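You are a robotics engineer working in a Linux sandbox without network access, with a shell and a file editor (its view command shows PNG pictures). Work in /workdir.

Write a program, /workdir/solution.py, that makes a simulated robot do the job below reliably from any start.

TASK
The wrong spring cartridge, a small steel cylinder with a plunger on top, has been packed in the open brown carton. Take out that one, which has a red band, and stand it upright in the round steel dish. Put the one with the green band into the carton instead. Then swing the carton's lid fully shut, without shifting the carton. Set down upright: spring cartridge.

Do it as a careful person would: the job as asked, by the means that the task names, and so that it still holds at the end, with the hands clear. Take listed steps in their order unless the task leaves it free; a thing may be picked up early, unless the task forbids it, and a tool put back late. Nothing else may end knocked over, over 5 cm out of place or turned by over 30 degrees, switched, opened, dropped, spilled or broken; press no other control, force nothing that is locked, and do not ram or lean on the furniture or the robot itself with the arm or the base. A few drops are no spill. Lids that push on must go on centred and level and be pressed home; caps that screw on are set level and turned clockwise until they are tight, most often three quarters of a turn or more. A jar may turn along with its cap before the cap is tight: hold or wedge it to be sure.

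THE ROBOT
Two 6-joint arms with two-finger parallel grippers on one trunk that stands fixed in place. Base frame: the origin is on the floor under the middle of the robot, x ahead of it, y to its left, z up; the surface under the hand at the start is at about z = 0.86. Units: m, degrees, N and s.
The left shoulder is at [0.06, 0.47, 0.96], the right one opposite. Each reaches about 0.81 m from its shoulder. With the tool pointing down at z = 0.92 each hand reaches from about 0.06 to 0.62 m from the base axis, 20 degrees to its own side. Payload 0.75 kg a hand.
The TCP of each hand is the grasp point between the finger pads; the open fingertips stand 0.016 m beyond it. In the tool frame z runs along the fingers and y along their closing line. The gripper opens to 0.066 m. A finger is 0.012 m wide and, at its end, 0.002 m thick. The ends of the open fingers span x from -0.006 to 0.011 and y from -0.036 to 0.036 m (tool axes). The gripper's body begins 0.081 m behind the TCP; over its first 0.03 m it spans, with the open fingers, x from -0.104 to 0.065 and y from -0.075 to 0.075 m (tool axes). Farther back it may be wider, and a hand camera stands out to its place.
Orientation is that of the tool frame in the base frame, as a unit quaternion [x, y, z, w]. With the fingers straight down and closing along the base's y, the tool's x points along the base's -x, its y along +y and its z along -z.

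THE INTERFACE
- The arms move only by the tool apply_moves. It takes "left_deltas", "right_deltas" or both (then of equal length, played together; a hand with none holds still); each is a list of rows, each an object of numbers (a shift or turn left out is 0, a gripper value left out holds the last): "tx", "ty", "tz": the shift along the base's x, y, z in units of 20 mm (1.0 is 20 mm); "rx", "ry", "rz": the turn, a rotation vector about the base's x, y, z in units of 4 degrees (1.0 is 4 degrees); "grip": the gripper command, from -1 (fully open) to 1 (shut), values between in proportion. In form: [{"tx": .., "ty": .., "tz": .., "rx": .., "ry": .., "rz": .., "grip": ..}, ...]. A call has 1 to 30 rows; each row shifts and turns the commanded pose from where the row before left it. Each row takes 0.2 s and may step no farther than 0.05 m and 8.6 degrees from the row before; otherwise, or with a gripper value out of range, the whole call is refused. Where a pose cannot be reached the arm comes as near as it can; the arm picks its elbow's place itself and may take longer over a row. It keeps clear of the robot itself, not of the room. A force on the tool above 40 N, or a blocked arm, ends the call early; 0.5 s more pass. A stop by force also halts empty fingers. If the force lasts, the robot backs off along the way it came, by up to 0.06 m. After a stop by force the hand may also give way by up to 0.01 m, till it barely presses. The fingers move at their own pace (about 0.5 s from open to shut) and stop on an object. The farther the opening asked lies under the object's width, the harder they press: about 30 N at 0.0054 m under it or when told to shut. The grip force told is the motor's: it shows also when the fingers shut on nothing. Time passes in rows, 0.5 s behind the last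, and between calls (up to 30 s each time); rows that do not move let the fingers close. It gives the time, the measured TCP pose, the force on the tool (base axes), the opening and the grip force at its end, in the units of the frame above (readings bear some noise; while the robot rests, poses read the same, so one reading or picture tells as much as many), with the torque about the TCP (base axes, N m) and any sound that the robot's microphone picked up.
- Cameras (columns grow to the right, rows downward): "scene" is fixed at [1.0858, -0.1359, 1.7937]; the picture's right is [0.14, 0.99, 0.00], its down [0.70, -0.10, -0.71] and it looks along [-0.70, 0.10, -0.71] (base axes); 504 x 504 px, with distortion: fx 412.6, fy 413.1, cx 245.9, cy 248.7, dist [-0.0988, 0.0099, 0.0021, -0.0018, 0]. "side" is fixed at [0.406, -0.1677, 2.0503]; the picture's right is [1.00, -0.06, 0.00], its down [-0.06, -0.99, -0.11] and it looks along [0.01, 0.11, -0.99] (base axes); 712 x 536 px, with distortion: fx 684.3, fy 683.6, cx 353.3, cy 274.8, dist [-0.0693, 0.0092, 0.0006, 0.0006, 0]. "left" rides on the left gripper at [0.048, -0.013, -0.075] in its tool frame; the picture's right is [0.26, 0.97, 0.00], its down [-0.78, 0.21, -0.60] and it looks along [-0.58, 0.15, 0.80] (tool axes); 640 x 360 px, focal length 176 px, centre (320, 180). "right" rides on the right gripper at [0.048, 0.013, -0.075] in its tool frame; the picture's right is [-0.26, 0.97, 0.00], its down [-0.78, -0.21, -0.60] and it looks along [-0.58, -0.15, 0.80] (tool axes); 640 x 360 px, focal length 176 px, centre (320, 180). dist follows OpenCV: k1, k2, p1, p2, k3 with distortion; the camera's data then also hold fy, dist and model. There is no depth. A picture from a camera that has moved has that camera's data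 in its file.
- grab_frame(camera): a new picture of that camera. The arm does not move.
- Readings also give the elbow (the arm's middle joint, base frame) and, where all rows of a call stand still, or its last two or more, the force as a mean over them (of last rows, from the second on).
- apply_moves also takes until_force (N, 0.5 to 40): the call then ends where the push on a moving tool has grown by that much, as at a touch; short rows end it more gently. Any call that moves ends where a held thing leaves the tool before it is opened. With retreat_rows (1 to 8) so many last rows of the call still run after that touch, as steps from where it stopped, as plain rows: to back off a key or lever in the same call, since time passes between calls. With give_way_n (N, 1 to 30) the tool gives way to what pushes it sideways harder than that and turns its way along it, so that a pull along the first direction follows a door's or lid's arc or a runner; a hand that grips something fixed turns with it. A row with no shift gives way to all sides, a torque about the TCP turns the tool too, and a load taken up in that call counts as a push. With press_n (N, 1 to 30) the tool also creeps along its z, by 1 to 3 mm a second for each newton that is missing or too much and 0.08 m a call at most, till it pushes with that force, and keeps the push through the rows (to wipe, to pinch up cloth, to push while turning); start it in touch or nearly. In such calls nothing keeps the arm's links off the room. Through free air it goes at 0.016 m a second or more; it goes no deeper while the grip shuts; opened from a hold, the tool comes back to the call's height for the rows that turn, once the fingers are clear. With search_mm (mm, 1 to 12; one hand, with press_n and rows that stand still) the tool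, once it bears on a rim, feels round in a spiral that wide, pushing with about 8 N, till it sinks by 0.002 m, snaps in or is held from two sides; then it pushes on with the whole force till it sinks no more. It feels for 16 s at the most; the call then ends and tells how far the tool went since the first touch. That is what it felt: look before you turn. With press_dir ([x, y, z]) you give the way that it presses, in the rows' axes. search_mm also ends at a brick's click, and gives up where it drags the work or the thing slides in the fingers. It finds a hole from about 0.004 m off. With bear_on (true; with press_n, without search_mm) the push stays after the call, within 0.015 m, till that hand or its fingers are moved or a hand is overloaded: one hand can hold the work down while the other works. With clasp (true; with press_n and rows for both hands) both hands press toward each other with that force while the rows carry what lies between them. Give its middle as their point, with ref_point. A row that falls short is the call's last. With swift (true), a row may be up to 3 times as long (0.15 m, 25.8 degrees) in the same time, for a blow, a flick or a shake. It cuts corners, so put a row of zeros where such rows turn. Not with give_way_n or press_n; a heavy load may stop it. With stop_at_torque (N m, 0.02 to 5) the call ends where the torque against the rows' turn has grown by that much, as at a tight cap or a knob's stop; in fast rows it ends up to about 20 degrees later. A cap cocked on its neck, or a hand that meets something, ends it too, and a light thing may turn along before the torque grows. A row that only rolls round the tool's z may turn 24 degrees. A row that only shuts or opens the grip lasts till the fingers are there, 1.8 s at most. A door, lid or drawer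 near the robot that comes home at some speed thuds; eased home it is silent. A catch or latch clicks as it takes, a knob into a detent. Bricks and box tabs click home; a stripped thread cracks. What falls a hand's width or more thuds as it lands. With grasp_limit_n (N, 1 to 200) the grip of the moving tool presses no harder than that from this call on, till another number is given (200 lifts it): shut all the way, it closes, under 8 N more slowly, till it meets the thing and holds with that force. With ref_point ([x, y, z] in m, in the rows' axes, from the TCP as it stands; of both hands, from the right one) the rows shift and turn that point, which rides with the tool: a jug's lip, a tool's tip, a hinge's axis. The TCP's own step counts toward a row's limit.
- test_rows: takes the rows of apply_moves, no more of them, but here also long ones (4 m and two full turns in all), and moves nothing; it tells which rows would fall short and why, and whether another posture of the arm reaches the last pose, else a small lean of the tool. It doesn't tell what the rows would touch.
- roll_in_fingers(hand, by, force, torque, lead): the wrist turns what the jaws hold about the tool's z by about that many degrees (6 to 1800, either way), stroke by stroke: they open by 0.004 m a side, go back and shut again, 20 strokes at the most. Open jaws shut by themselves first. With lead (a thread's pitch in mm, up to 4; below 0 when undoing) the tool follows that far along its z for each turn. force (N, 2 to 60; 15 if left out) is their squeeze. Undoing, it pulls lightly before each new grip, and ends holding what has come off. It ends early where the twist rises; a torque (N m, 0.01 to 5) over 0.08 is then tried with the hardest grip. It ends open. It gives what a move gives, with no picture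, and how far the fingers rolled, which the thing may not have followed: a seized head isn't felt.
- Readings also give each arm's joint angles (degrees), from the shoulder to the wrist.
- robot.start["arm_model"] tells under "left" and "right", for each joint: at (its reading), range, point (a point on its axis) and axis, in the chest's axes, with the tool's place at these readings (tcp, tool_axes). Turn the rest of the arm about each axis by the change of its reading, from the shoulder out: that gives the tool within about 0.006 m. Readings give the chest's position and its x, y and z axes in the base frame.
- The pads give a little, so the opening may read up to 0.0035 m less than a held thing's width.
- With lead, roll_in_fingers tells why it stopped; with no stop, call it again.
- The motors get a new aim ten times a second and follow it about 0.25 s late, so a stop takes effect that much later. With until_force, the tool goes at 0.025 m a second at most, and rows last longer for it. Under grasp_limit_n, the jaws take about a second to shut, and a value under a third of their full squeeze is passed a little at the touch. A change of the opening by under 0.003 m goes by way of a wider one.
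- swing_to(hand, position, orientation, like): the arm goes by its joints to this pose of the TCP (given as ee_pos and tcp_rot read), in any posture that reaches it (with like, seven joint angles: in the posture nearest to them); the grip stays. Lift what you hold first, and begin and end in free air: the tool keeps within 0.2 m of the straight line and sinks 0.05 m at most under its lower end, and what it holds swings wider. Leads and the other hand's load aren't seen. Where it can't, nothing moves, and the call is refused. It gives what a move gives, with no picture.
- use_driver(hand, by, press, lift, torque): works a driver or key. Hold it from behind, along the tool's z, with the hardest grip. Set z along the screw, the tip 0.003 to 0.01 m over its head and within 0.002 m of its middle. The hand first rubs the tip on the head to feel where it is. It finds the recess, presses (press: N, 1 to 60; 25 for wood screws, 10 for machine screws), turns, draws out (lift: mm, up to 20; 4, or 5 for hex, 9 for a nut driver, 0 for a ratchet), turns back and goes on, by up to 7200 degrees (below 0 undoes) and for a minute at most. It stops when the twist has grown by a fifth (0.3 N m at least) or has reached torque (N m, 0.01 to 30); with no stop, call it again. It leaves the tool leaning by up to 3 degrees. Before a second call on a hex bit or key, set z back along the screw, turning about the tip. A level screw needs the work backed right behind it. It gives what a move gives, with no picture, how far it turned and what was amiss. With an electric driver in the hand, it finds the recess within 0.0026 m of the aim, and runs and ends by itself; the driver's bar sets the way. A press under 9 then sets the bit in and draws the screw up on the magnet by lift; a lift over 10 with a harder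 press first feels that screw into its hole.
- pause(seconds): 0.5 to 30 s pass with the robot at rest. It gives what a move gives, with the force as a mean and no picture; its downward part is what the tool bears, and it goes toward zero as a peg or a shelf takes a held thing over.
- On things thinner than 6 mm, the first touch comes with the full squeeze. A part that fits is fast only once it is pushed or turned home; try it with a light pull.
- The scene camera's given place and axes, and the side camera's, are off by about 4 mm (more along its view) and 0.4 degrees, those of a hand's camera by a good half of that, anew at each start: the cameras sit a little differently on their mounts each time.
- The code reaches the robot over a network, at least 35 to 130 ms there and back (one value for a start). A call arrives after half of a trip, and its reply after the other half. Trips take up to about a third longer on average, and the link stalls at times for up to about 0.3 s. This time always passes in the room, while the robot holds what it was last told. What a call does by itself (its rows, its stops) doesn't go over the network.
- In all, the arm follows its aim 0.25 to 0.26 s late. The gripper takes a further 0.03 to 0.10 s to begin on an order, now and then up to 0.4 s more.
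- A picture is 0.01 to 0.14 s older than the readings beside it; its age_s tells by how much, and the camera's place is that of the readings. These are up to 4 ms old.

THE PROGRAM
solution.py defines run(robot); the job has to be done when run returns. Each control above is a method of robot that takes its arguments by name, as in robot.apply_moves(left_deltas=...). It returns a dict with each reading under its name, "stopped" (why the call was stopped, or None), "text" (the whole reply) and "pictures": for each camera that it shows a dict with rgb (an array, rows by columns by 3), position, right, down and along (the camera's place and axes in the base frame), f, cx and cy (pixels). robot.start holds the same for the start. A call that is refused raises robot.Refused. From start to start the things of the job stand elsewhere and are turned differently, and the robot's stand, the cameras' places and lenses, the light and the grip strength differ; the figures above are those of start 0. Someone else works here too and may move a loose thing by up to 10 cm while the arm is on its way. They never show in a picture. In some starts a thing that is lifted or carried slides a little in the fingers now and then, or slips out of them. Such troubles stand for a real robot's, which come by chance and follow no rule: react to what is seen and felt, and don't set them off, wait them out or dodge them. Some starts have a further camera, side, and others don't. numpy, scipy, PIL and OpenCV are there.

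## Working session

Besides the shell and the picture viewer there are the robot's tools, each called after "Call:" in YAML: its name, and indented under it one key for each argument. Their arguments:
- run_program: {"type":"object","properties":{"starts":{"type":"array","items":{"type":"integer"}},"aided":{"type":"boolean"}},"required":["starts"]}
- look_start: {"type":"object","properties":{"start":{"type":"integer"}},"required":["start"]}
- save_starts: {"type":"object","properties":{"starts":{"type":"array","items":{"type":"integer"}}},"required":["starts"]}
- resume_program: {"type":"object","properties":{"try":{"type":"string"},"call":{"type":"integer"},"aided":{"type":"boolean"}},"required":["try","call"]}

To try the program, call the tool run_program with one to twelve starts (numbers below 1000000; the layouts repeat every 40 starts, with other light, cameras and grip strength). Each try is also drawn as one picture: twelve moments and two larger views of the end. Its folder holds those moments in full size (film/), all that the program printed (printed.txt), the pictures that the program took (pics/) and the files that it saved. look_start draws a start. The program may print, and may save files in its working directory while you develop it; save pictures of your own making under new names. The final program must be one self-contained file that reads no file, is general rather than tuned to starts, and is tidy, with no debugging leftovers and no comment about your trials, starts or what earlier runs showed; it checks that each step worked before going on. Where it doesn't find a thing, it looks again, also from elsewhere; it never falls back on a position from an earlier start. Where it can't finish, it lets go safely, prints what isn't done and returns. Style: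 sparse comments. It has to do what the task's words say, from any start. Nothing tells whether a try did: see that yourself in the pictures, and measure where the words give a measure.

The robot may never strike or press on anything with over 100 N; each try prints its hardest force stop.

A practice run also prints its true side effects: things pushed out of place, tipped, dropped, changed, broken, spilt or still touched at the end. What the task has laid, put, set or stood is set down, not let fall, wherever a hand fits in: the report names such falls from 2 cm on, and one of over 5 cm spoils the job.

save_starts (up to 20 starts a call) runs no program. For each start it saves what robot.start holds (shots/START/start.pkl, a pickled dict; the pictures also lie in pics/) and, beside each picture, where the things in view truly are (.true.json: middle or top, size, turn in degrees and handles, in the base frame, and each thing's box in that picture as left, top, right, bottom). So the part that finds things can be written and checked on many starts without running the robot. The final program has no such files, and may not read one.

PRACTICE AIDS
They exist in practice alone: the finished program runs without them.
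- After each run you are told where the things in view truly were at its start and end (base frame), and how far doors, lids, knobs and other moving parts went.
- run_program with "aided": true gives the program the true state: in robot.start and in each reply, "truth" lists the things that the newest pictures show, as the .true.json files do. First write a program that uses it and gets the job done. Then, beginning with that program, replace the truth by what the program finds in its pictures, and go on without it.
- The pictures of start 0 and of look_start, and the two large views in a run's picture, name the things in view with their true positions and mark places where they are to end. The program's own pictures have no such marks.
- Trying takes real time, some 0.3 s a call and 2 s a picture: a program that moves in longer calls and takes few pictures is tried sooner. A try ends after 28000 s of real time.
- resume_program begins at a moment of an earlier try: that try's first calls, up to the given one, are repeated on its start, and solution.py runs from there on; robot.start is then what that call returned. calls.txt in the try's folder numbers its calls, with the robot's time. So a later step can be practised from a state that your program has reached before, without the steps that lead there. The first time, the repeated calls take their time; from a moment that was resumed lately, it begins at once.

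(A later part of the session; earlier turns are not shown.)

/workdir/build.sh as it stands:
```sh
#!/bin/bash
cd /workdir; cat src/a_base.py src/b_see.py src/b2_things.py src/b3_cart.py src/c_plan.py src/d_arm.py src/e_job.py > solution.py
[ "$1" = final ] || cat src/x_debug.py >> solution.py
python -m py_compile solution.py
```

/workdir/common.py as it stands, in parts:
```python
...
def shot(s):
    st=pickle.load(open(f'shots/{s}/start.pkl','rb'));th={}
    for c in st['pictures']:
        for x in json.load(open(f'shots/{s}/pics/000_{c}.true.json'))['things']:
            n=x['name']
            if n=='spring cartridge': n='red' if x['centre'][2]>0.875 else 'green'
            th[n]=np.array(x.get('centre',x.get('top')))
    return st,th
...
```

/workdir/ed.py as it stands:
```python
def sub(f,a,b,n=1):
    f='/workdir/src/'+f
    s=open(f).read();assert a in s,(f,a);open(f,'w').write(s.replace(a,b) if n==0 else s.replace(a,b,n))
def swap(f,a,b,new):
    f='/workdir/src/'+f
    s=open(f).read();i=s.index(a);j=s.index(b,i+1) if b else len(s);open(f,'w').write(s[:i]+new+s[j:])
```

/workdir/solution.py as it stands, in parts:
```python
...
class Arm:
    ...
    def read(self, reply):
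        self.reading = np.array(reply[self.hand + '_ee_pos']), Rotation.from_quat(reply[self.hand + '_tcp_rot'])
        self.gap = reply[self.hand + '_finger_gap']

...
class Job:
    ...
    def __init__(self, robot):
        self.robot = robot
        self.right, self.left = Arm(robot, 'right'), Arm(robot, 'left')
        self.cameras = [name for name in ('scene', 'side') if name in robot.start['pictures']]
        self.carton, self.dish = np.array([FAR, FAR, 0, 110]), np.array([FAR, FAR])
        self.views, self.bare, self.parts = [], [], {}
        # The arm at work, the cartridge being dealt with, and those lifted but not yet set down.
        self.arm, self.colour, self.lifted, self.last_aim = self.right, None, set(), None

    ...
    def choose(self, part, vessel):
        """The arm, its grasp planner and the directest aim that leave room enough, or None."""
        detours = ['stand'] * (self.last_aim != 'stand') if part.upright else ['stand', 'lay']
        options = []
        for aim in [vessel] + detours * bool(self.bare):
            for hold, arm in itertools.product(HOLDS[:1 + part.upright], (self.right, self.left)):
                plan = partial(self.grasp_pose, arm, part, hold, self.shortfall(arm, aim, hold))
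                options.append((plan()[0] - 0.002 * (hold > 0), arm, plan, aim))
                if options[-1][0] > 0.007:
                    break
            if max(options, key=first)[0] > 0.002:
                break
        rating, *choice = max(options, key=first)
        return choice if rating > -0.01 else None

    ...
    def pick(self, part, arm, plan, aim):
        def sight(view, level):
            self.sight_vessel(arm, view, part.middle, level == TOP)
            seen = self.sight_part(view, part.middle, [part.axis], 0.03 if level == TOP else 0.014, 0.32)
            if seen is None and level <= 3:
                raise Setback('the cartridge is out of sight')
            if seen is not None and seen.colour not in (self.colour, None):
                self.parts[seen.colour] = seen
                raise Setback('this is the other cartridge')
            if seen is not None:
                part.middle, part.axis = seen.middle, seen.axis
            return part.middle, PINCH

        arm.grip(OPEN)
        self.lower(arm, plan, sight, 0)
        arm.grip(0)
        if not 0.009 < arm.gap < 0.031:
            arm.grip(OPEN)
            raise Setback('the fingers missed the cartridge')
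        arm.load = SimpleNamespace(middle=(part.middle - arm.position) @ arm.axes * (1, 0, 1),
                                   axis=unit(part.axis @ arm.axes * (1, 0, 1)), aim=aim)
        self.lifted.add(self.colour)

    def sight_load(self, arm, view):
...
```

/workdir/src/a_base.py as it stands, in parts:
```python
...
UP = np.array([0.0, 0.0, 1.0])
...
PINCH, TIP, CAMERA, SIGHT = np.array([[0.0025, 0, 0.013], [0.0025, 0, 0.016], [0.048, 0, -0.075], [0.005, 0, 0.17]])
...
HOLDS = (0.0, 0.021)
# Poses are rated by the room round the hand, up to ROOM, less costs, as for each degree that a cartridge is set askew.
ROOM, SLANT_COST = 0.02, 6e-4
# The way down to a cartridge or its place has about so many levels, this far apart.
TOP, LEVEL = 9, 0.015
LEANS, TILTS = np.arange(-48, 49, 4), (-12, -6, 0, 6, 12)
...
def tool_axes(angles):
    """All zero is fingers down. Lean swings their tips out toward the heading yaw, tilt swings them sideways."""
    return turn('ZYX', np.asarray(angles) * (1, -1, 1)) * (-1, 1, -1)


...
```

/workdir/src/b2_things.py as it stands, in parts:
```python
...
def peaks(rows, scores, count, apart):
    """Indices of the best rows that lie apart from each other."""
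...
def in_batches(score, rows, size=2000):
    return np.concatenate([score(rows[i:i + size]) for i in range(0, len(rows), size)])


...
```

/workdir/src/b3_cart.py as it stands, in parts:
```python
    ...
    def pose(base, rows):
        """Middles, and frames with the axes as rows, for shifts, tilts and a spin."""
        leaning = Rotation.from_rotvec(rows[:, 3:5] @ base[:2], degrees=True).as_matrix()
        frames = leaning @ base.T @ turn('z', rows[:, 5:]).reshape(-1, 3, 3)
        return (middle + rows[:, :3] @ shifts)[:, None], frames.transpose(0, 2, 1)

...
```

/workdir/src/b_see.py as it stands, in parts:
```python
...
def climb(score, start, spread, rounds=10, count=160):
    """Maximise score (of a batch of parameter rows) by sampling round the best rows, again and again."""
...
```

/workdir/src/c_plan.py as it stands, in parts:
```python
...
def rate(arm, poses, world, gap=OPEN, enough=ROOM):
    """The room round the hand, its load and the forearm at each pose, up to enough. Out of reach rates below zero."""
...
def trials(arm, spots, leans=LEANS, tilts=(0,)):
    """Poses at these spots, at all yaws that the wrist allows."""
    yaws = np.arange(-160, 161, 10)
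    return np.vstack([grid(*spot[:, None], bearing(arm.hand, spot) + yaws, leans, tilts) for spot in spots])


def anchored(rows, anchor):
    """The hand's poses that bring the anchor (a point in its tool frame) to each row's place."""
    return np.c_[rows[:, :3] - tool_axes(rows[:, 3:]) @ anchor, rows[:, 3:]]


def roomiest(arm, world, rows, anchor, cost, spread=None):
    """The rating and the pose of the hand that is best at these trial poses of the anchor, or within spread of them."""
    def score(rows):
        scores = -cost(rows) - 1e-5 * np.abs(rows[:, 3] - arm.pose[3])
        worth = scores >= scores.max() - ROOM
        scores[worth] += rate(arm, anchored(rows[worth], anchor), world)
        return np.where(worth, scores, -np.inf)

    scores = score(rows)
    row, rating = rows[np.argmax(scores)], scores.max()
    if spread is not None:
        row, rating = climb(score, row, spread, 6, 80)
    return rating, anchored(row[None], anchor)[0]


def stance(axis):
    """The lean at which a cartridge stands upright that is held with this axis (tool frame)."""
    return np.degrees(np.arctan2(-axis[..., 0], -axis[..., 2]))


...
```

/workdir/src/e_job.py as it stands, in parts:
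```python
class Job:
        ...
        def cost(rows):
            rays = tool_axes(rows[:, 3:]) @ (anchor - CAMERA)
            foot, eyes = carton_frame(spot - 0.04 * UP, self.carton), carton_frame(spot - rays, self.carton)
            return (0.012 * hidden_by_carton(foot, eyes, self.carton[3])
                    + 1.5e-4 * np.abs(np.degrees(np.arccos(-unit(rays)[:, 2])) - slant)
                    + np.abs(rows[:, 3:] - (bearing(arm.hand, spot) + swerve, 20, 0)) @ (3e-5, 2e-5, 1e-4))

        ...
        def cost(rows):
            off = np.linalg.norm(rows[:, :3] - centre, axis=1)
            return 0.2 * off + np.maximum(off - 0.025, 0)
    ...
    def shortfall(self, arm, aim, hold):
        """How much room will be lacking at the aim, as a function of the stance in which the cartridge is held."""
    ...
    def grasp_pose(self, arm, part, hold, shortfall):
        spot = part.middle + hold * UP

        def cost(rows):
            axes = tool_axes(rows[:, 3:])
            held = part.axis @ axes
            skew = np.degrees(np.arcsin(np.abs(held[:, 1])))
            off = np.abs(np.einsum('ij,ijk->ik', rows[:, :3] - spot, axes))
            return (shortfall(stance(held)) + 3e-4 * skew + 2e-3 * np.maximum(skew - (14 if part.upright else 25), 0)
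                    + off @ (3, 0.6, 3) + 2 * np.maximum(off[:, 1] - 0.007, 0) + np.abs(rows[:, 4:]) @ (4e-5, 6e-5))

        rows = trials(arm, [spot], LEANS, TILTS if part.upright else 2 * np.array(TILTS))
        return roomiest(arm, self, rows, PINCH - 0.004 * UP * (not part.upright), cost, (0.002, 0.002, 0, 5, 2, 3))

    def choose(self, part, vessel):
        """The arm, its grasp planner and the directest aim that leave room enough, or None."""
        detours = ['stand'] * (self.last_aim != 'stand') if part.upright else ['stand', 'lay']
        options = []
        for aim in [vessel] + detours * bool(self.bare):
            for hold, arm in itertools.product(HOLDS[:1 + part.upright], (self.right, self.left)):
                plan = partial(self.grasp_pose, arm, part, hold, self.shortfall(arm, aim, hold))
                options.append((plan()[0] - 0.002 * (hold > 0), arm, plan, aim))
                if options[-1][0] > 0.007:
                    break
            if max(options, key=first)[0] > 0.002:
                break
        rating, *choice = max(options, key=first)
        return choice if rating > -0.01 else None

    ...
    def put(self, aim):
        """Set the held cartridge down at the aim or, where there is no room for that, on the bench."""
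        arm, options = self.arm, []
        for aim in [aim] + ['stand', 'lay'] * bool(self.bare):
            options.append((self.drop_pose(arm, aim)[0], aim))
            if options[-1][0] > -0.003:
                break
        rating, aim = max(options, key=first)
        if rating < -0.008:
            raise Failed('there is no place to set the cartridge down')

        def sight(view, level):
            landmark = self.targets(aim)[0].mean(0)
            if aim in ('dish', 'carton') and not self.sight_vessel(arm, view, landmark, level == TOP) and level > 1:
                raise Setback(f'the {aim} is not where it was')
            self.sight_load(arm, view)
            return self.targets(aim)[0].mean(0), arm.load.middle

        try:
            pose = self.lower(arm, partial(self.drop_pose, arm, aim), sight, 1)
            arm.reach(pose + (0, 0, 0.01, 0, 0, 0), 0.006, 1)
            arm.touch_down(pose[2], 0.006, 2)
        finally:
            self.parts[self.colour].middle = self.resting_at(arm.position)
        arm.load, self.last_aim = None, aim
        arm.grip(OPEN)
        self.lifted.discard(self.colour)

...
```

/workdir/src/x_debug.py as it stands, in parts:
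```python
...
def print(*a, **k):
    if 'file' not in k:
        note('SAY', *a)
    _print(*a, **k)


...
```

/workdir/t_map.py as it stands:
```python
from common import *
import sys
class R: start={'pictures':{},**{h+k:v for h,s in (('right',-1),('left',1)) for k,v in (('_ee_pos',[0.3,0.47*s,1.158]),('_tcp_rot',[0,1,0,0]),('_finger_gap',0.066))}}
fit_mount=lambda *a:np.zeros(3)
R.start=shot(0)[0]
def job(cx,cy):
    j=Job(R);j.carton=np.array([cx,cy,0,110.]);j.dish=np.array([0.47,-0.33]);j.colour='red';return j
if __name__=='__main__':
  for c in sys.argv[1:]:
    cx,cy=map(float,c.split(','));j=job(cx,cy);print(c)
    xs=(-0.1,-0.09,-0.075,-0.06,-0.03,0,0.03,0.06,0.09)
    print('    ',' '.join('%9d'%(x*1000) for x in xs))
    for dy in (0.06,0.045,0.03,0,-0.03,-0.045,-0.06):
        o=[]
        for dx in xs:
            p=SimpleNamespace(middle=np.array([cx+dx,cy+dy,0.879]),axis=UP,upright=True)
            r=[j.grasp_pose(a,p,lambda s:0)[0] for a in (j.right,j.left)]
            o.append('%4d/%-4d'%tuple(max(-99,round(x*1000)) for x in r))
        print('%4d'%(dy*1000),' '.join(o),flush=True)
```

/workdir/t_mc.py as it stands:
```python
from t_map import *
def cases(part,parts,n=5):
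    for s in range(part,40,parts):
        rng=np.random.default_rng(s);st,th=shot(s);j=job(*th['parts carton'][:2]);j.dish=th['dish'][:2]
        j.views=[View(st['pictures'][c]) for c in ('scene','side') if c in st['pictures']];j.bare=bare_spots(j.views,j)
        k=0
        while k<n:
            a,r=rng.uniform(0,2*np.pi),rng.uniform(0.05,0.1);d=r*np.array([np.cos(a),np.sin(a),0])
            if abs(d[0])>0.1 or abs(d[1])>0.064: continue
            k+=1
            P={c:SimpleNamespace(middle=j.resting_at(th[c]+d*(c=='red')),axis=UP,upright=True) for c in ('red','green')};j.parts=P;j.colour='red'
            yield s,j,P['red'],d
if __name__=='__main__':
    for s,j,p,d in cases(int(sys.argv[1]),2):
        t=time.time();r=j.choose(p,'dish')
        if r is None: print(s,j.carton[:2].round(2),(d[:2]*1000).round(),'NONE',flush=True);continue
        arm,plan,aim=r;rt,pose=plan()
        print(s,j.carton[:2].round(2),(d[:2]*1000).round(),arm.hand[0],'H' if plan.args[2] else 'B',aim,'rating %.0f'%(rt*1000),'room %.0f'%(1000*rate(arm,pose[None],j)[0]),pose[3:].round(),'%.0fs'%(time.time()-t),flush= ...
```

```bash
cd /workdir && cat > t_mc2.py <<'E'
from t_map import *
st=shot(0)[0]
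print([(j['range']) for j in st['arm_model']['right']['joints']] if 'joints' in st['arm_model']['right'] else st['arm_model']['right'])
cases=[(.45,0,53,-56),(.55,.05,-64,-6),(.55,.05,65,23),(.55,.05,-44,28),(.55,.05,95,30),(.55,.05,-36,-50),(.5,0,44,-47),(.5,0,65,-31),(.45,.05,69,-25),(.5,0,91,3),(.45,-.05,-84,-53),(.5,-.05,89,-39),(.45,0,81,-37),(.45,-.05,81,58),(.5,0,-84,46)]
def best(j,arm,p,gap,tilt,lean,hold=0.021):
    spot=p+hold*UP
    def score(rows):
        axes=tool_axes(rows[:,3:]);skew=np.degrees(np.arcsin(np.abs((UP@axes)[:,1])))
        off=np.abs(np.einsum('ij,ijk->ik',rows[:,:3]-spot,axes))
        return rate(arm,anchored(rows,PINCH),j,gap)-2e-3*np.maximum(skew-tilt,0)-off@(3,0.3,3)-2*np.maximum(off[:,1]-(gap/2-0.012),0)-2e-3*np.maximum(abs(rows[:,4])-lean,0)
    rows=trials(arm,[spot],np.arange(-lean,lean+1,4),np.linspace(-tilt,tilt,7))
    s=in_batches(score,rows);o=[]
    for i in np.argsort(-s)[[0,3,10]]: o.append(climb(score,rows[i],(.002,.002,0,5,2,3),8,80)[::-1])
    r,row=max(o,key=first);return '%4.0f %-16s'%(r*1000,row[3:].round().astype(int))
for cx,cy,dx,dy in cases[int(sys.argv[1])::2]:
    j=job(cx,cy);p=np.array([cx+dx/1000,cy+dy/1000,.879])
    for arm,lid in ((j.right,110),(j.left,110),(j.left,135)):
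        j.carton[3]=lid
        print((cx,cy,dx,dy),arm.hand[0],lid,*(best(j,arm,p,*a) for a in ((.046,14,48),(.032,14,48),(.032,30,48),(.032,30,60))),flush=True)
E
export OMP_NUM_THREADS=1; (timeout 570 python t_mc2.py 0 > o1 & timeout 570 python t_mc2.py 1 > o2; wait); cat o1; tail -n +2 o2
```

```text
{'at': [0.02, -19.22, 0.0, 90.77, 0.11, 108.89, -0.19], 'range': [[-175.0, 175.0], [-104.0, 70.0], [0.0, 0.0], [2.0, 178.0], [-175.0, 175.0], [-105.0, 126.0], [-175.0, 175.0]], 'point': [[0.06, -0.47, -0.0481], [0.06, -0.47, 0.0], [0.06, -0.47, 0.0], [0.0174, -0.47, 0.3029], [0.2072, -0.47, 0.3662], [0.302, -0.4699, 0.3978], [0.3012, -0.4697, 0.2931]], 'axis': [[0.0, 0.0, 1.0], [-0.0003, 1.0, 0.0], [0.0, 0.0, 0.0], [-0.0003, 1.0, 0.0], [0.9486, 0.0003, 0.3165], [-0.0009, 1.0, 0.0018], [-0.0076, 0.0018, -1.0]], 'slides': [False, False, False, False, False, False, False], 'tcp': [0.3006, -0.4696, 0.1981], 'tool_axes': [[-1.0, -0.0035, 0.0068], [-0.0035, 1.0, 0.0018], [-0.0068, 0.0018, -1.0]]}
(0.45, 0, 53, -56) r 110    3 [183 -15   0]       0 [ -3  37 -18]       9 [-98  14  30]       9 [-98  14  30]   
(0.45, 0, 53, -56) l 110   -9 [  3  44 -19]      -6 [-176  -38   16]   -4 [ 19  43 -32]      -4 [ 19  43 -32]   
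(0.45, 0, 53, -56) l 135   -1 [-56  47  13]       2 [ -7  36 -17]       6 [-87  32  36]       6 [-87  32  36]   
(0.55, 0.05, 65, 23) r 110  -35 [-105  -56   24]  -35 [-106  -56   23]  -16 [-3 49 43]         -8 [ 83  52 -44]   
(0.55, 0.05, 65, 23) l 110   -4 [-192  -48  -21]   -4 [-186  -48  -16]    4 [ 65  39 -40]       3 [-180  -58  -13]
(0.55, 0.05, 65, 23) l 135   -4 [-180  -48  -10]   -3 [-193  -48  -21]    3 [ 64  40 -39]       2 [ 3 60 10]      
(0.55, 0.05, 95, 30) r 110 -106 [11 69 29]       -107 [11 69 28]        -88 [-9 62 56]        -74 [187 -68 -34]   
(0.55, 0.05, 95, 30) l 110  -12 [-56  48   2]     -11 [131 -46   0]     -11 [-14  45 -21]      -7 [ 51  59 -32]   
(0.55, 0.05, 95, 30) l 135  -10 [-170  -43   11]  -10 [ 2 48 -4]         -9 [ 24  44 -18]      -8 [-141  -60   22]
(0.5, 0, 44, -47) r 110   -6 [  3  39 -14]      -2 [  8  36 -15]       6 [-93   4  30]       6 [-93   4  30]   
(0.5, 0, 44, -47) l 110   -4 [  6  40 -19]      -4 [  6  40 -18]       1 [ 31  39 -38]       1 [ 31  39 -38]   
(0.5, 0, 44, -47) l 135    3 [-61  39  18]       4 [-62  38  18]      11 [-84  28  34]      11 [-84  28  34]   
(0.45, 0.05, 69, -25) r 110   -4 [ 28  40 -18]      -1 [ 34  35 -17]       7 [ 52  33 -37]       7 [ 52  33 -37]   
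(0.45, 0.05, 69, -25) l 110   -2 [ 22  37 -14]       1 [ 33  35 -17]       6 [ 45  36 -35]       6 [ 45  36 -35]   
(0.45, 0.05, 69, -25) l 135   13 [-56  32  17]      14 [ 18  24 -15]      20 [-84  12  30]      20 [-74  24  30]   
(0.45, -0.05, -84, -53) r 110    0 [ 74 -20  15]       6 [-90  18 -15]      12 [-83  14 -26]      12 [-83  14 -26]   
(0.45, -0.05, -84, -53) l 110   -9 [-24  28  -8]      -9 [-34  33   1]      -1 [  1   6 -20]      -1 [  1   6 -20]   
(0.45, -0.05, -84, -53) l 135   -9 [-24  28  -8]      -9 [-34  33   1]       5 [  2  -1 -23]       5 [  2  -1 -23]   
(0.45, 0, 81, -37) r 110    1 [ 11  36 -17]       3 [ 16  32 -16]      15 [-92   5  30]      15 [-92   5  30]   
(0.45, 0, 81, -37) l 110  -10 [-176  -48    5]  -10 [-178  -48    4]   -4 [ 46  42 -41]      -4 [ 46  42 -41]   
(0.45, 0, 81, -37) l 135   -1 [ 12  39 -18]      -1 [ 14  39 -18]       6 [ 38  36 -38]       6 [ 38  36 -38]   
(0.5, 0, -84, 46) r 110    1 [105  48  15]       3 [89 32 16]         10 [69 35 37]         10 [69 35 37]      
(0.5, 0, -84, 46) l 110   -8 [-178   -8  -13]   -8 [-1 37  2]         -8 [-1 37  2]         -8 [-1 37  2]      
(0.5, 0, -84, 46) l 135   -7 [-94   6 -11]      -8 [-1 37  2]         -8 [-1 37  2]         -8 [-1 37  2]      
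(0.55, 0.05, -64, -6) r 110   -7 [-103  -31   -5]   -6 [-105  -30   -5]   -9 [-8 28 18]         -9 [-8 28 18]      
(0.55, 0.05, -64, -6) l 110    9 [-180   -8    2]    9 [-180   -8    2]    9 [-179   -8    3]    9 [-179   -8    3]
(0.55, 0.05, -64, -6) l 135    9 [-179   -7    2]   10 [-179   -7    3]   10 [-180   -8    3]   10 [-180   -8    3]
(0.55, 0.05, -44, 28) r 110   -6 [49 37 12]         -6 [49 37 12]         -8 [58 40 13]         -5 [-100  -60  -11]
(0.55, 0.05, -44, 28) l 110    4 [-178  -19  -12]    4 [-178  -19  -12]    1 [-167  -24  -10]    1 [-167  -24  -10]
(0.55, 0.05, -44, 28) l 135    9 [-178  -18  -11]   -5 [-128  -14    6]   -5 [-87  13   5]      -5 [-87  13   5]   
(0.55, 0.05, -36, -50) r 110  -10 [67 24 -7]         -9 [61 27  0]         -9 [61 29 -3]         -9 [93 31 -6]      
(0.55, 0.05, -36, -50) l 110   -0 [-53  25  -2]       4 [-186  -20   15]    7 [-176  -16   21]    7 [-176  -16   21]
(0.55, 0.05, -36, -50) l 135   10 [-51  27 -13]      12 [-45  26 -15]      12 [-45  26 -15]      12 [-45  26 -15]   
(0.5, 0, 65, -31) r 110   -3 [ 21  37 -17]      -0 [ 27  35 -17]       7 [-85  -3  29]       7 [-85  -3  29]   
(0.5, 0, 65, -31) l 110   -7 [-194  -48    1]   -7 [-193  -48    1]   -1 [-145  -42   38]   -2 [-67  41  41]   
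(0.5, 0, 65, -31) l 135    1 [-184  -48   14]    2 [-180  -48   17]   10 [ 40  32 -36]       9 [ 38  35 -37]   
(0.5, 0, 91, 3) r 110    2 [ 53  36 -17]       3 [ 63  35 -17]      11 [ 58  40 -40]      11 [ 59  39 -40]   
(0.5, 0, 91, 3) l 110  -11 [ 96 -45 -10]     -11 [ 96 -45 -10]      -5 [-129  -48   39]   -1 [-193  -60  -15]
(0.5, 0, 91, 3) l 135   -5 [-165  -48   13]   -5 [-173  -48    8]    1 [-130  -47   40]    2 [-1 60  3]      
(0.5, -0.05, 89, -39) r 110    0 [  7  36 -15]       3 [ 14  32 -17]       9 [-91   0  30]       9 [-91   0  30]   
(0.5, -0.05, 89, -39) l 110  -36 [-77  59  16]     -36 [-76  59  15]     -16 [ -1  47 -46]     -11 [-96  59  32]   
(0.5, -0.05, 89, -39) l 135  -44 [-83  63  18]     -44 [-83  63  18]     -16 [ -6  48 -50]     -14 [-206  -59   31]
(0.45, -0.05, 81, 58) r 110    5 [ 82  45 -20]       7 [ 77  47 -17]      10 [115  21 -32]      10 [115  21 -32]   
(0.45, -0.05, 81, 58) l 110   -9 [-96  48   8]      -8 [-89  43  -1]      -9 [-96  48   8]      -8 [-90  43   0]   
(0.45, -0.05, 81, 58) l 135   -8 [-98  46  11]      -8 [-90  46   0]      -8 [-89  46  -1]      -8 [-90  47   1]   
```

```bash
cd /workdir && cat > t_5.py <<'E'
from t_mc import *
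for s,j,p,d in cases(5,40):
    print((d*1000).round(),np.array(j.bare)[:,:2].round(2).tolist() if d[0]<-0.06 else '')
    for aim in ('dish','stand','carton'):
        for hold,arm in itertools.product(HOLDS,(j.left,)):
            sf=j.shortfall(arm,aim,hold);r,pose=j.grasp_pose(arm,p,hold,sf)
            print('  ',aim,hold,arm.hand,round(r*1000),round(1000*rate(arm,pose[None],j)[0]),pose[3:].round(),(1000*sf(LEANS[::3]*1.)).round())
E
OMP_NUM_THREADS=1 python t_5.py
```

```text
[-64.  -6.   0.] [[0.46, -0.39], [0.46, -0.35], [0.5, -0.42], [0.43, -0.43], [0.5, -0.32], [0.45, -0.3], [0.51, -0.38], [0.42, -0.38], [0.42, -0.34], [0.4, -0.46], [0.47, -0.46], [0.53, -0.46], [0.44, -0.26], [0.39, -0.11], [0.54, -0.29], [0.39, -0.42], [0.39, -0.16], [0.54, -0.41], [0.54, -0.35], [0.49, -0.28], [0.4, -0.29], [0.42, -0.21], [0.37, -0.37], [0.37, -0.33]]
   dish 0.0 left -132 -12 [ 0. 47. -0.] [159. 166. 161. 154. 146. 139. 132. 125. 118.]
   dish 0.021 left -146 -12 [26. 48.  0.] [173. 180. 175. 168. 161. 154. 147. 139. 132.]
   stand 0.0 left -20 -13 [-25.  40.   0.] [ 6.  5. 10. 17. 25. 18. 10.  5.  5.]
   stand 0.021 left -14 0 [-5. 20. -0.] [ 5.  5. 10. 18. 25. 18. 11.  5.  5.]
   carton 0.0 left -28 -9 [ 1. 27.  1.] [31. 33. 31. 36. 34. 26. 19. 17. 21.]
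   carton 0.021 left -23 0 [-5. 20. -0.] [29. 24. 23. 26. 33. 26. 19. 17. 19.]
[65. 23.  0.] 
   dish 0.0 left -127 -3 [ 6. 51.  7.] [159. 166. 161. 154. 146. 139. 132. 125. 118.]
   dish 0.021 left -142 -3 [ 6. 50.  5.] [173. 180. 175. 168. 161. 154. 147. 139. 132.]
   stand 0.0 left -14 -1 [ 9. 53.  5.] [ 6.  5. 10. 17. 25. 18. 10.  5.  5.]
   stand 0.021 left -15 -3 [-173.  -50.   -6.] [ 5.  5. 10. 18. 25. 18. 11.  5.  5.]
   carton 0.0 left -30 -1 [ 9. 53.  5.] [31. 33. 31. 36. 34. 26. 19. 17. 21.]
   carton 0.021 left -31 -9 [-6. 40.  7.] [29. 24. 23. 26. 33. 26. 19. 17. 19.]
[-44.  28.   0.] 
   dish 0.0 left -132 -12 [-61.  48.   0.] [159. 166. 161. 154. 146. 139. 132. 125. 118.]
   dish 0.021 left -145 -11 [-5. 48.  0.] [173. 180. 175. 168. 161. 154. 147. 139. 132.]
   stand 0.0 left -18 -12 [-2. 36.  0.] [ 6.  5. 10. 17. 25. 18. 10.  5.  5.]
   stand 0.021 left -14 -1 [-162.  -27.   -5.] [ 5.  5. 10. 18. 25. 18. 11.  5.  5.]
   carton 0.0 left -30 -12 [-21.  28.   0.] [31. 33. 31. 36. 34. 26. 19. 17. 21.]
   carton 0.021 left -24 -1 [-149.  -20.    0.] [29. 24. 23. 26. 33. 26. 19. 17. 19.]
[95. 30.  0.] 
   dish 0.0 left -133 -13 [-53.  48.   0.] [159. 166. 161. 154. 146. 139. 132. 125. 118.]
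   dish 0.021 left -147 -12 [-53.  48.  -0.] [173. 180. 175. 168. 161. 154. 147. 139. 132.]
   stand 0.0 left -21 -13 [-53.  48.   0.] [ 6.  5. 10. 17. 25. 18. 10.  5.  5.]
   stand 0.021 left -20 -12 [-53.  48.   0.] [ 5.  5. 10. 18. 25. 18. 11.  5.  5.]
   carton 0.0 left -34 -13 [-49.  40.  -0.] [31. 33. 31. 36. 34. 26. 19. 17. 21.]
   carton 0.021 left -33 -13 [-52.  40.  -0.] [29. 24. 23. 26. 33. 26. 19. 17. 19.]
[-36. -50.   0.] 
   dish 0.0 left -133 -13 [-14.  48.   1.] [159. 166. 161. 154. 146. 139. 132. 125. 118.]
   dish 0.021 left -148 -13 [-1. 48. -0.] [173. 180. 175. 168. 161. 154. 147. 139. 132.]
   stand 0.0 left -17 -3 [-37.  24.  -8.] [ 6.  5. 10. 17. 25. 18. 10.  5.  5.]
   stand 0.021 left -13 0 [-54.  25.  -1.] [ 5.  5. 10. 18. 25. 18. 11.  5.  5.]
   carton 0.0 left -26 -3 [-37.  24.  -8.] [31. 33. 31. 36. 34. 26. 19. 17. 21.]
   carton 0.021 left -21 0 [-54.  25.  -1.] [29. 24. 23. 26. 33. 26. 19. 17. 19.]
```

View /workdir/shots/5/pics/000_side.png

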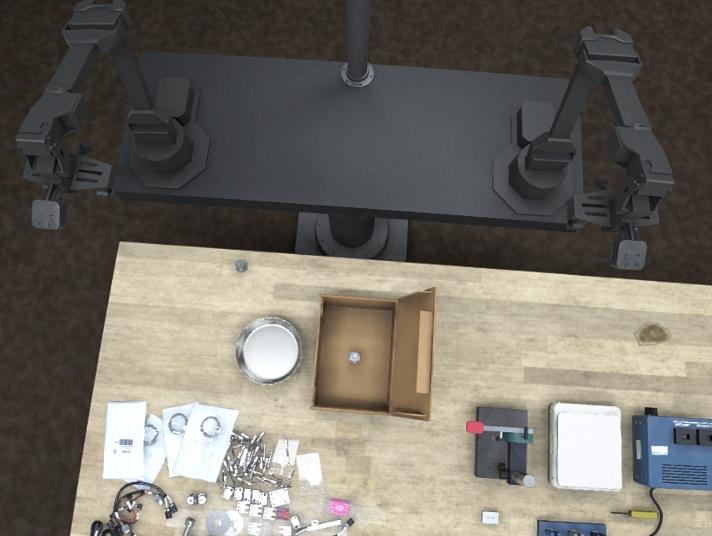

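```bash
cd /workdir && cp -r src old/src_v16 && cat ed.py && python - <<'E'
from ed import *
swap('c_plan','def roomiest(','def stance(','''def roomiest(arm, world, rows, anchor, cost, spread=None):
    """The rating and the pose of the hand that is best at these trial poses of the anchor, or within spread of them."""
    def score(rows):
        scores = -cost(rows) - 1e-5 * np.abs(rows[:, 3] - arm.pose[3])
        worth = scores >= scores.max() - 2 * ROOM
        room = rate(arm, anchored(rows[worth], anchor), world)
        scores[worth] += room + 2 * np.minimum(room - TIGHT, 0)
        return np.where(worth, scores, -np.inf)

    scores = score(rows)
    found = [(scores.max(), rows[np.argmax(scores)])]
    if spread is not None:
        found = [climb(score, rows[i], spread, 6, 80)[::-1] for i in peaks(rows[:, 3:], scores, 3, 25)]
    rating, row = max(found, key=first)
    return rating, anchored(row[None], anchor)[0]


''')
sub('a_base','''# Poses are rated by the room round the hand, up to ROOM, less costs, as for each degree that a cartridge is set askew.
ROOM, SLANT_COST = 0.02, 6e-4''','''# Poses are rated by the room round the hand, up to ROOM, less costs, as for each degree that a cartridge is set askew.
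# What is lacking to TIGHT counts thrice.
ROOM, TIGHT, SLANT_COST = 0.02, 0.004, 6e-4''')
sub('e_job','''            return (shortfall(stance(held)) + 3e-4 * skew + 2e-3 * np.maximum(skew - (14 if part.upright else 25), 0)
                    + off''','''            return (shortfall(stance(held)) + np.interp(skew, (0, 14, 26, 90), (0, 0.004, 0.013, 0.2))
                    + off''')
sub('e_job',"rows = trials(arm, [spot], LEANS, TILTS if part.upright else 2 * np.array(TILTS))","rows = trials(arm, [spot], LEANS, (-24, *TILTS, 24))")
sub('e_job',"return choice if rating > -0.01 else None","return choice if rating > -0.03 else None")
sub('e_job',"if rating < -0.008:","if rating < -0.025:")
E
export OMP_NUM_THREADS=1; (timeout 575 python t_mc.py 0 > o1 & timeout 575 python t_mc.py 1 > o2; wait); cat o1 o2 | wc -l; cat o1 o2 | grep -c NONE; cat o1 o2 | grep -E "NONE|rating -|room -|room [0-4] "
```

```text
def sub(f,a,b,n=1):
    f='/workdir/src/'+f
    s=open(f).read();assert a in s,(f,a);open(f,'w').write(s.replace(a,b) if n==0 else s.replace(a,b,n))
def swap(f,a,b,new):
    f='/workdir/src/'+f
    s=open(f).read();i=s.index(a);j=s.index(b,i+1) if b else len(s);open(f,'w').write(s[:i]+new+s[j:])
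200
8
4 [0.45 0.  ] [ 71. -26.] r H dish rating -0 room 7 [ 18.  31. -16.] 6s
4 [0.45 0.  ] [ 19. -56.] r B dish rating -0 room 7 [-93.  12.  14.] 6s
4 [0.45 0.  ] [ 53. -56.] NONE
8 [ 0.5  -0.05] [ 48. -51.] r H dish rating -2 room 4 [-53.  48.  12.] 6s
12 [ 0.45 -0.05] [ 74. -56.] r H dish rating -2 room 5 [ 89.  -5. -13.] 5s
20 [ 0.45 -0.05] [81. 58.] r H dish rating -2 room 1 [56. 44.  0.] 6s
32 [ 0.5  -0.05] [-77. -57.] r H dish rating -3 room 4 [90. -8. 13.] 7s
34 [ 0.45 -0.05] [94.  2.] r B dish rating 1 room 3 [-0. 25.  2.] 6s
36 [ 0.5  -0.05] [ 55. -43.] r H dish rating -0 room 3 [-30.  48.  -2.] 6s
1 [0.45 0.05] [-97.  -7.] r H dish rating -0 room 4 [89.  8. -1.] 7s
1 [0.45 0.05] [ 33. -62.] r H dish rating -3 room 5 [183. -16.  -3.] 5s
5 [0.55 0.05] [-64.  -6.] NONE
5 [0.55 0.05] [65. 23.] NONE
5 [0.55 0.05] [-44.  28.] NONE
5 [0.55 0.05] [95. 30.] NONE
5 [0.55 0.05] [-36. -50.] NONE
7 [0.45 0.05] [ 10. -60.] r H dish rating -3 room 1 [180. -20.  -0.] 6s
7 [0.45 0.05] [91.  3.] r H dish rating -7 room 1 [ 52.  38. -18.] 5s
7 [0.45 0.05] [-78.  -2.] l H stand rating -0 room 7 [-3.  3.  0.] 5s
7 [0.45 0.05] [90. -3.] r H dish rating -5 room 2 [ 59.  35. -16.] 5s
9 [0.5 0. ] [ 44. -47.] NONE
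9 [0.5 0. ] [-71. -54.] r H dish rating -2 room 1 [89. -0.  6.] 6s
9 [0.5 0. ] [71. 12.] r H dish rating -2 room 1 [ 8. 45.  2.] 5s
9 [0.5 0. ] [91.  3.] r B stand rating -9 room 0 [ 0. 50.  4.] 5s
13 [ 0.45 -0.05] [ 84. -53.] r B stand rating -2 room 3 [142. -48.   1.] 6s
19 [0.5 0. ] [-84.  46.] r H dish rating -5 room -1 [122.  48.   1.] 6s
19 [0.5 0. ] [ 65. -31.] NONE
19 [0.5 0. ] [-68.  43.] r H dish rating -1 room 5 [83. 28. 12.] 5s
27 [0.45 0.  ] [ 81. -37.] r H dish rating -5 room -2 [ 1. 32. -6.] 6s
31 [ 0.45 -0.05] [-84. -53.] r H dish rating -6 room -3 [ 50. -27.   1.] 7s
35 [ 0.5  -0.05] [ 89. -39.] r H dish rating -6 room -1 [  6.  36. -12.] 5sTraceback (most recent call last):
  File "<stdin>", line 2, in <module>
  File "/workdir/ed.py", line 6, in swap
    s=open(f).read();i=s.index(a);j=s.index(b,i+1) if b else len(s);open(f,'w').write(s[:i]+new+s[j:])
      ~~~~^^^
FileNotFoundError: [Errno 2] No such file or directory: '/workdir/src/c_plan'
```

```bash
cd /workdir && python - <<'E' &&
from ed import *
swap('c_plan.py','def roomiest(','def stance(','''def roomiest(arm, world, rows, anchor, cost, spread=None):
    """The rating and the pose of the hand that is best at these trial poses of the anchor, or within spread of them."""
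    def score(rows):
        scores = -cost(rows) - 1e-5 * np.abs(rows[:, 3] - arm.pose[3])
        worth = scores >= scores.max() - 2 * ROOM
        room = rate(arm, anchored(rows[worth], anchor), world)
        scores[worth] += room + 2 * np.minimum(room - TIGHT, 0)
        return np.where(worth, scores, -np.inf)

    scores = score(rows)
    found = [(scores.max(), rows[np.argmax(scores)])]
    if spread is not None:
        found = [climb(score, rows[i], spread, 6, 80)[::-1] for i in peaks(rows[:, 3:], scores, 3, 25)]
    rating, row = max(found, key=first)
    return rating, anchored(row[None], anchor)[0]


''')
sub('a_base.py','''# Poses are rated by the room round the hand, up to ROOM, less costs, as for each degree that a cartridge is set askew.
ROOM, SLANT_COST = 0.02, 6e-4''','''# Poses are rated by the room round the hand, up to ROOM, less costs, as for each degree that a cartridge is set askew.
# What is lacking to TIGHT counts thrice.
ROOM, TIGHT, SLANT_COST = 0.02, 0.004, 6e-4''')
sub('e_job.py','''            return (shortfall(stance(held)) + 3e-4 * skew + 2e-3 * np.maximum(skew - (14 if part.upright else 25), 0)
                    + off''','''            return (shortfall(stance(held)) + np.interp(skew, (0, 14, 26, 90), (0, 0.004, 0.013, 0.2))
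                    + off''')
sub('e_job.py',"rows = trials(arm, [spot], LEANS, TILTS if part.upright else 2 * np.array(TILTS))","rows = trials(arm, [spot], LEANS, (-24, *TILTS, 24))")
sub('e_job.py',"return choice if rating > -0.01 else None","return choice if rating > -0.03 else None")
sub('e_job.py',"if rating < -0.008:","if rating < -0.025:")
E
export OMP_NUM_THREADS=1; (python t_mc.py 0 > o1 & python t_mc.py 1 > o2; wait); cat o1 o2 | wc -l; cat o1 o2 | grep -c NONE; cat o1 o2 | grep -E "NONE|rating -|room -|room [0-4] "
```

```text
200
1
4 [0.45 0.  ] [ 53. -56.] r B dish rating -10 room 6 [-97.  11.  26.] 6s
8 [ 0.5  -0.05] [ 48. -51.] r B dish rating -1 room 15 [-96.  14.  26.] 7s
20 [ 0.45 -0.05] [81. 58.] r H dish rating -3 room 4 [ 77.  43. -16.] 5s
32 [ 0.5  -0.05] [-77. -57.] r H dish rating -2 room 5 [90. -8. 13.] 8s
34 [ 0.45 -0.05] [94.  2.] r H dish rating 3 room 4 [ 9. 24. -2.] 6s
1 [0.45 0.05] [-97.  -7.] r H dish rating -1 room 4 [89.  8. -1.] 9s
1 [0.45 0.05] [ 33. -62.] r H dish rating -3 room 4 [179. -16.  -4.] 6s
5 [0.55 0.05] [-64.  -6.] l H stand rating -14 room 9 [-180.   -8.    2.] 7s
5 [0.55 0.05] [65. 23.] l B stand rating -20 room 1 [-179.  -52.  -12.] 5s
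5 [0.55 0.05] [-44.  28.] l H stand rating -18 room 3 [-178.  -19.  -12.] 7s
5 [0.55 0.05] [95. 30.] NONE
5 [0.55 0.05] [-36. -50.] l H stand rating -21 room 0 [-53.  25.  -1.] 5s
7 [0.45 0.05] [ 10. -60.] r H dish rating -5 room 6 [179. -12.  -4.] 7s
7 [0.45 0.05] [91.  3.] r H dish rating -8 room 4 [ 56.  38. -22.] 7s
7 [0.45 0.05] [-78.  -2.] l H stand rating -0 room 7 [-4.  3.  0.] 8s
7 [0.45 0.05] [90. -3.] r H dish rating -8 room 4 [ 58.  35. -20.] 7s
9 [0.5 0. ] [ 44. -47.] r H dish rating -16 room 4 [-92.   1.  27.] 6s
9 [0.5 0. ] [-71. -54.] r H dish rating -7 room 1 [90. -0.  6.] 7s
9 [0.5 0. ] [91.  3.] r H dish rating -7 room 4 [ 52.  38. -21.] 6s
13 [ 0.45 -0.05] [ 84. -53.] r B stand rating -2 room 4 [141. -48.   0.] 7s
19 [0.5 0. ] [-84.  46.] r B dish rating -9 room 7 [179.  11. -25.] 8s
19 [0.5 0. ] [ 65. -31.] r H dish rating -13 room 5 [-87.  -8.  25.] 7s
27 [0.45 0.  ] [ 81. -37.] r H dish rating -5 room 9 [-90.  -0.  24.] 7s
31 [ 0.45 -0.05] [-84. -53.] r B dish rating -6 room 5 [-90.  14. -20.] 8s
35 [ 0.5  -0.05] [ 89. -39.] r B stand rating -11 room 5 [-61.  47.  28.] 5s
```

```bash
cd /workdir && ./build.sh && python - <<'E'
s=open('solution.py').read()
a="np.interp(skew, (0, 14, 26, 90), (0, 0.004, 0.013, 0.2))";assert a in s
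s=s.replace(a,"(np.interp(skew, (0, 26, 90), (0.03, 0, 0.2)) if self.colour not in self.__dict__.setdefault('had', set()) else "+a+")")
a="        self.lifted.add(self.colour)\n";assert a in s
s=s.replace(a,a+"        self.had.add(self.colour)\n")
a="HOLDS[:1 + part.upright]";assert a in s
s=s.replace(a,"(HOLDS[::-1] if part.upright and self.colour == 'red' else HOLDS[:1 + part.upright])")
a="for name in ('scene', 'side') if";assert a in s
s=s.replace(a,"for name in ('scene',) if")
open('solution.py','w').write(s)
E
python -m py_compile solution.py
```

```text
(no output)
```

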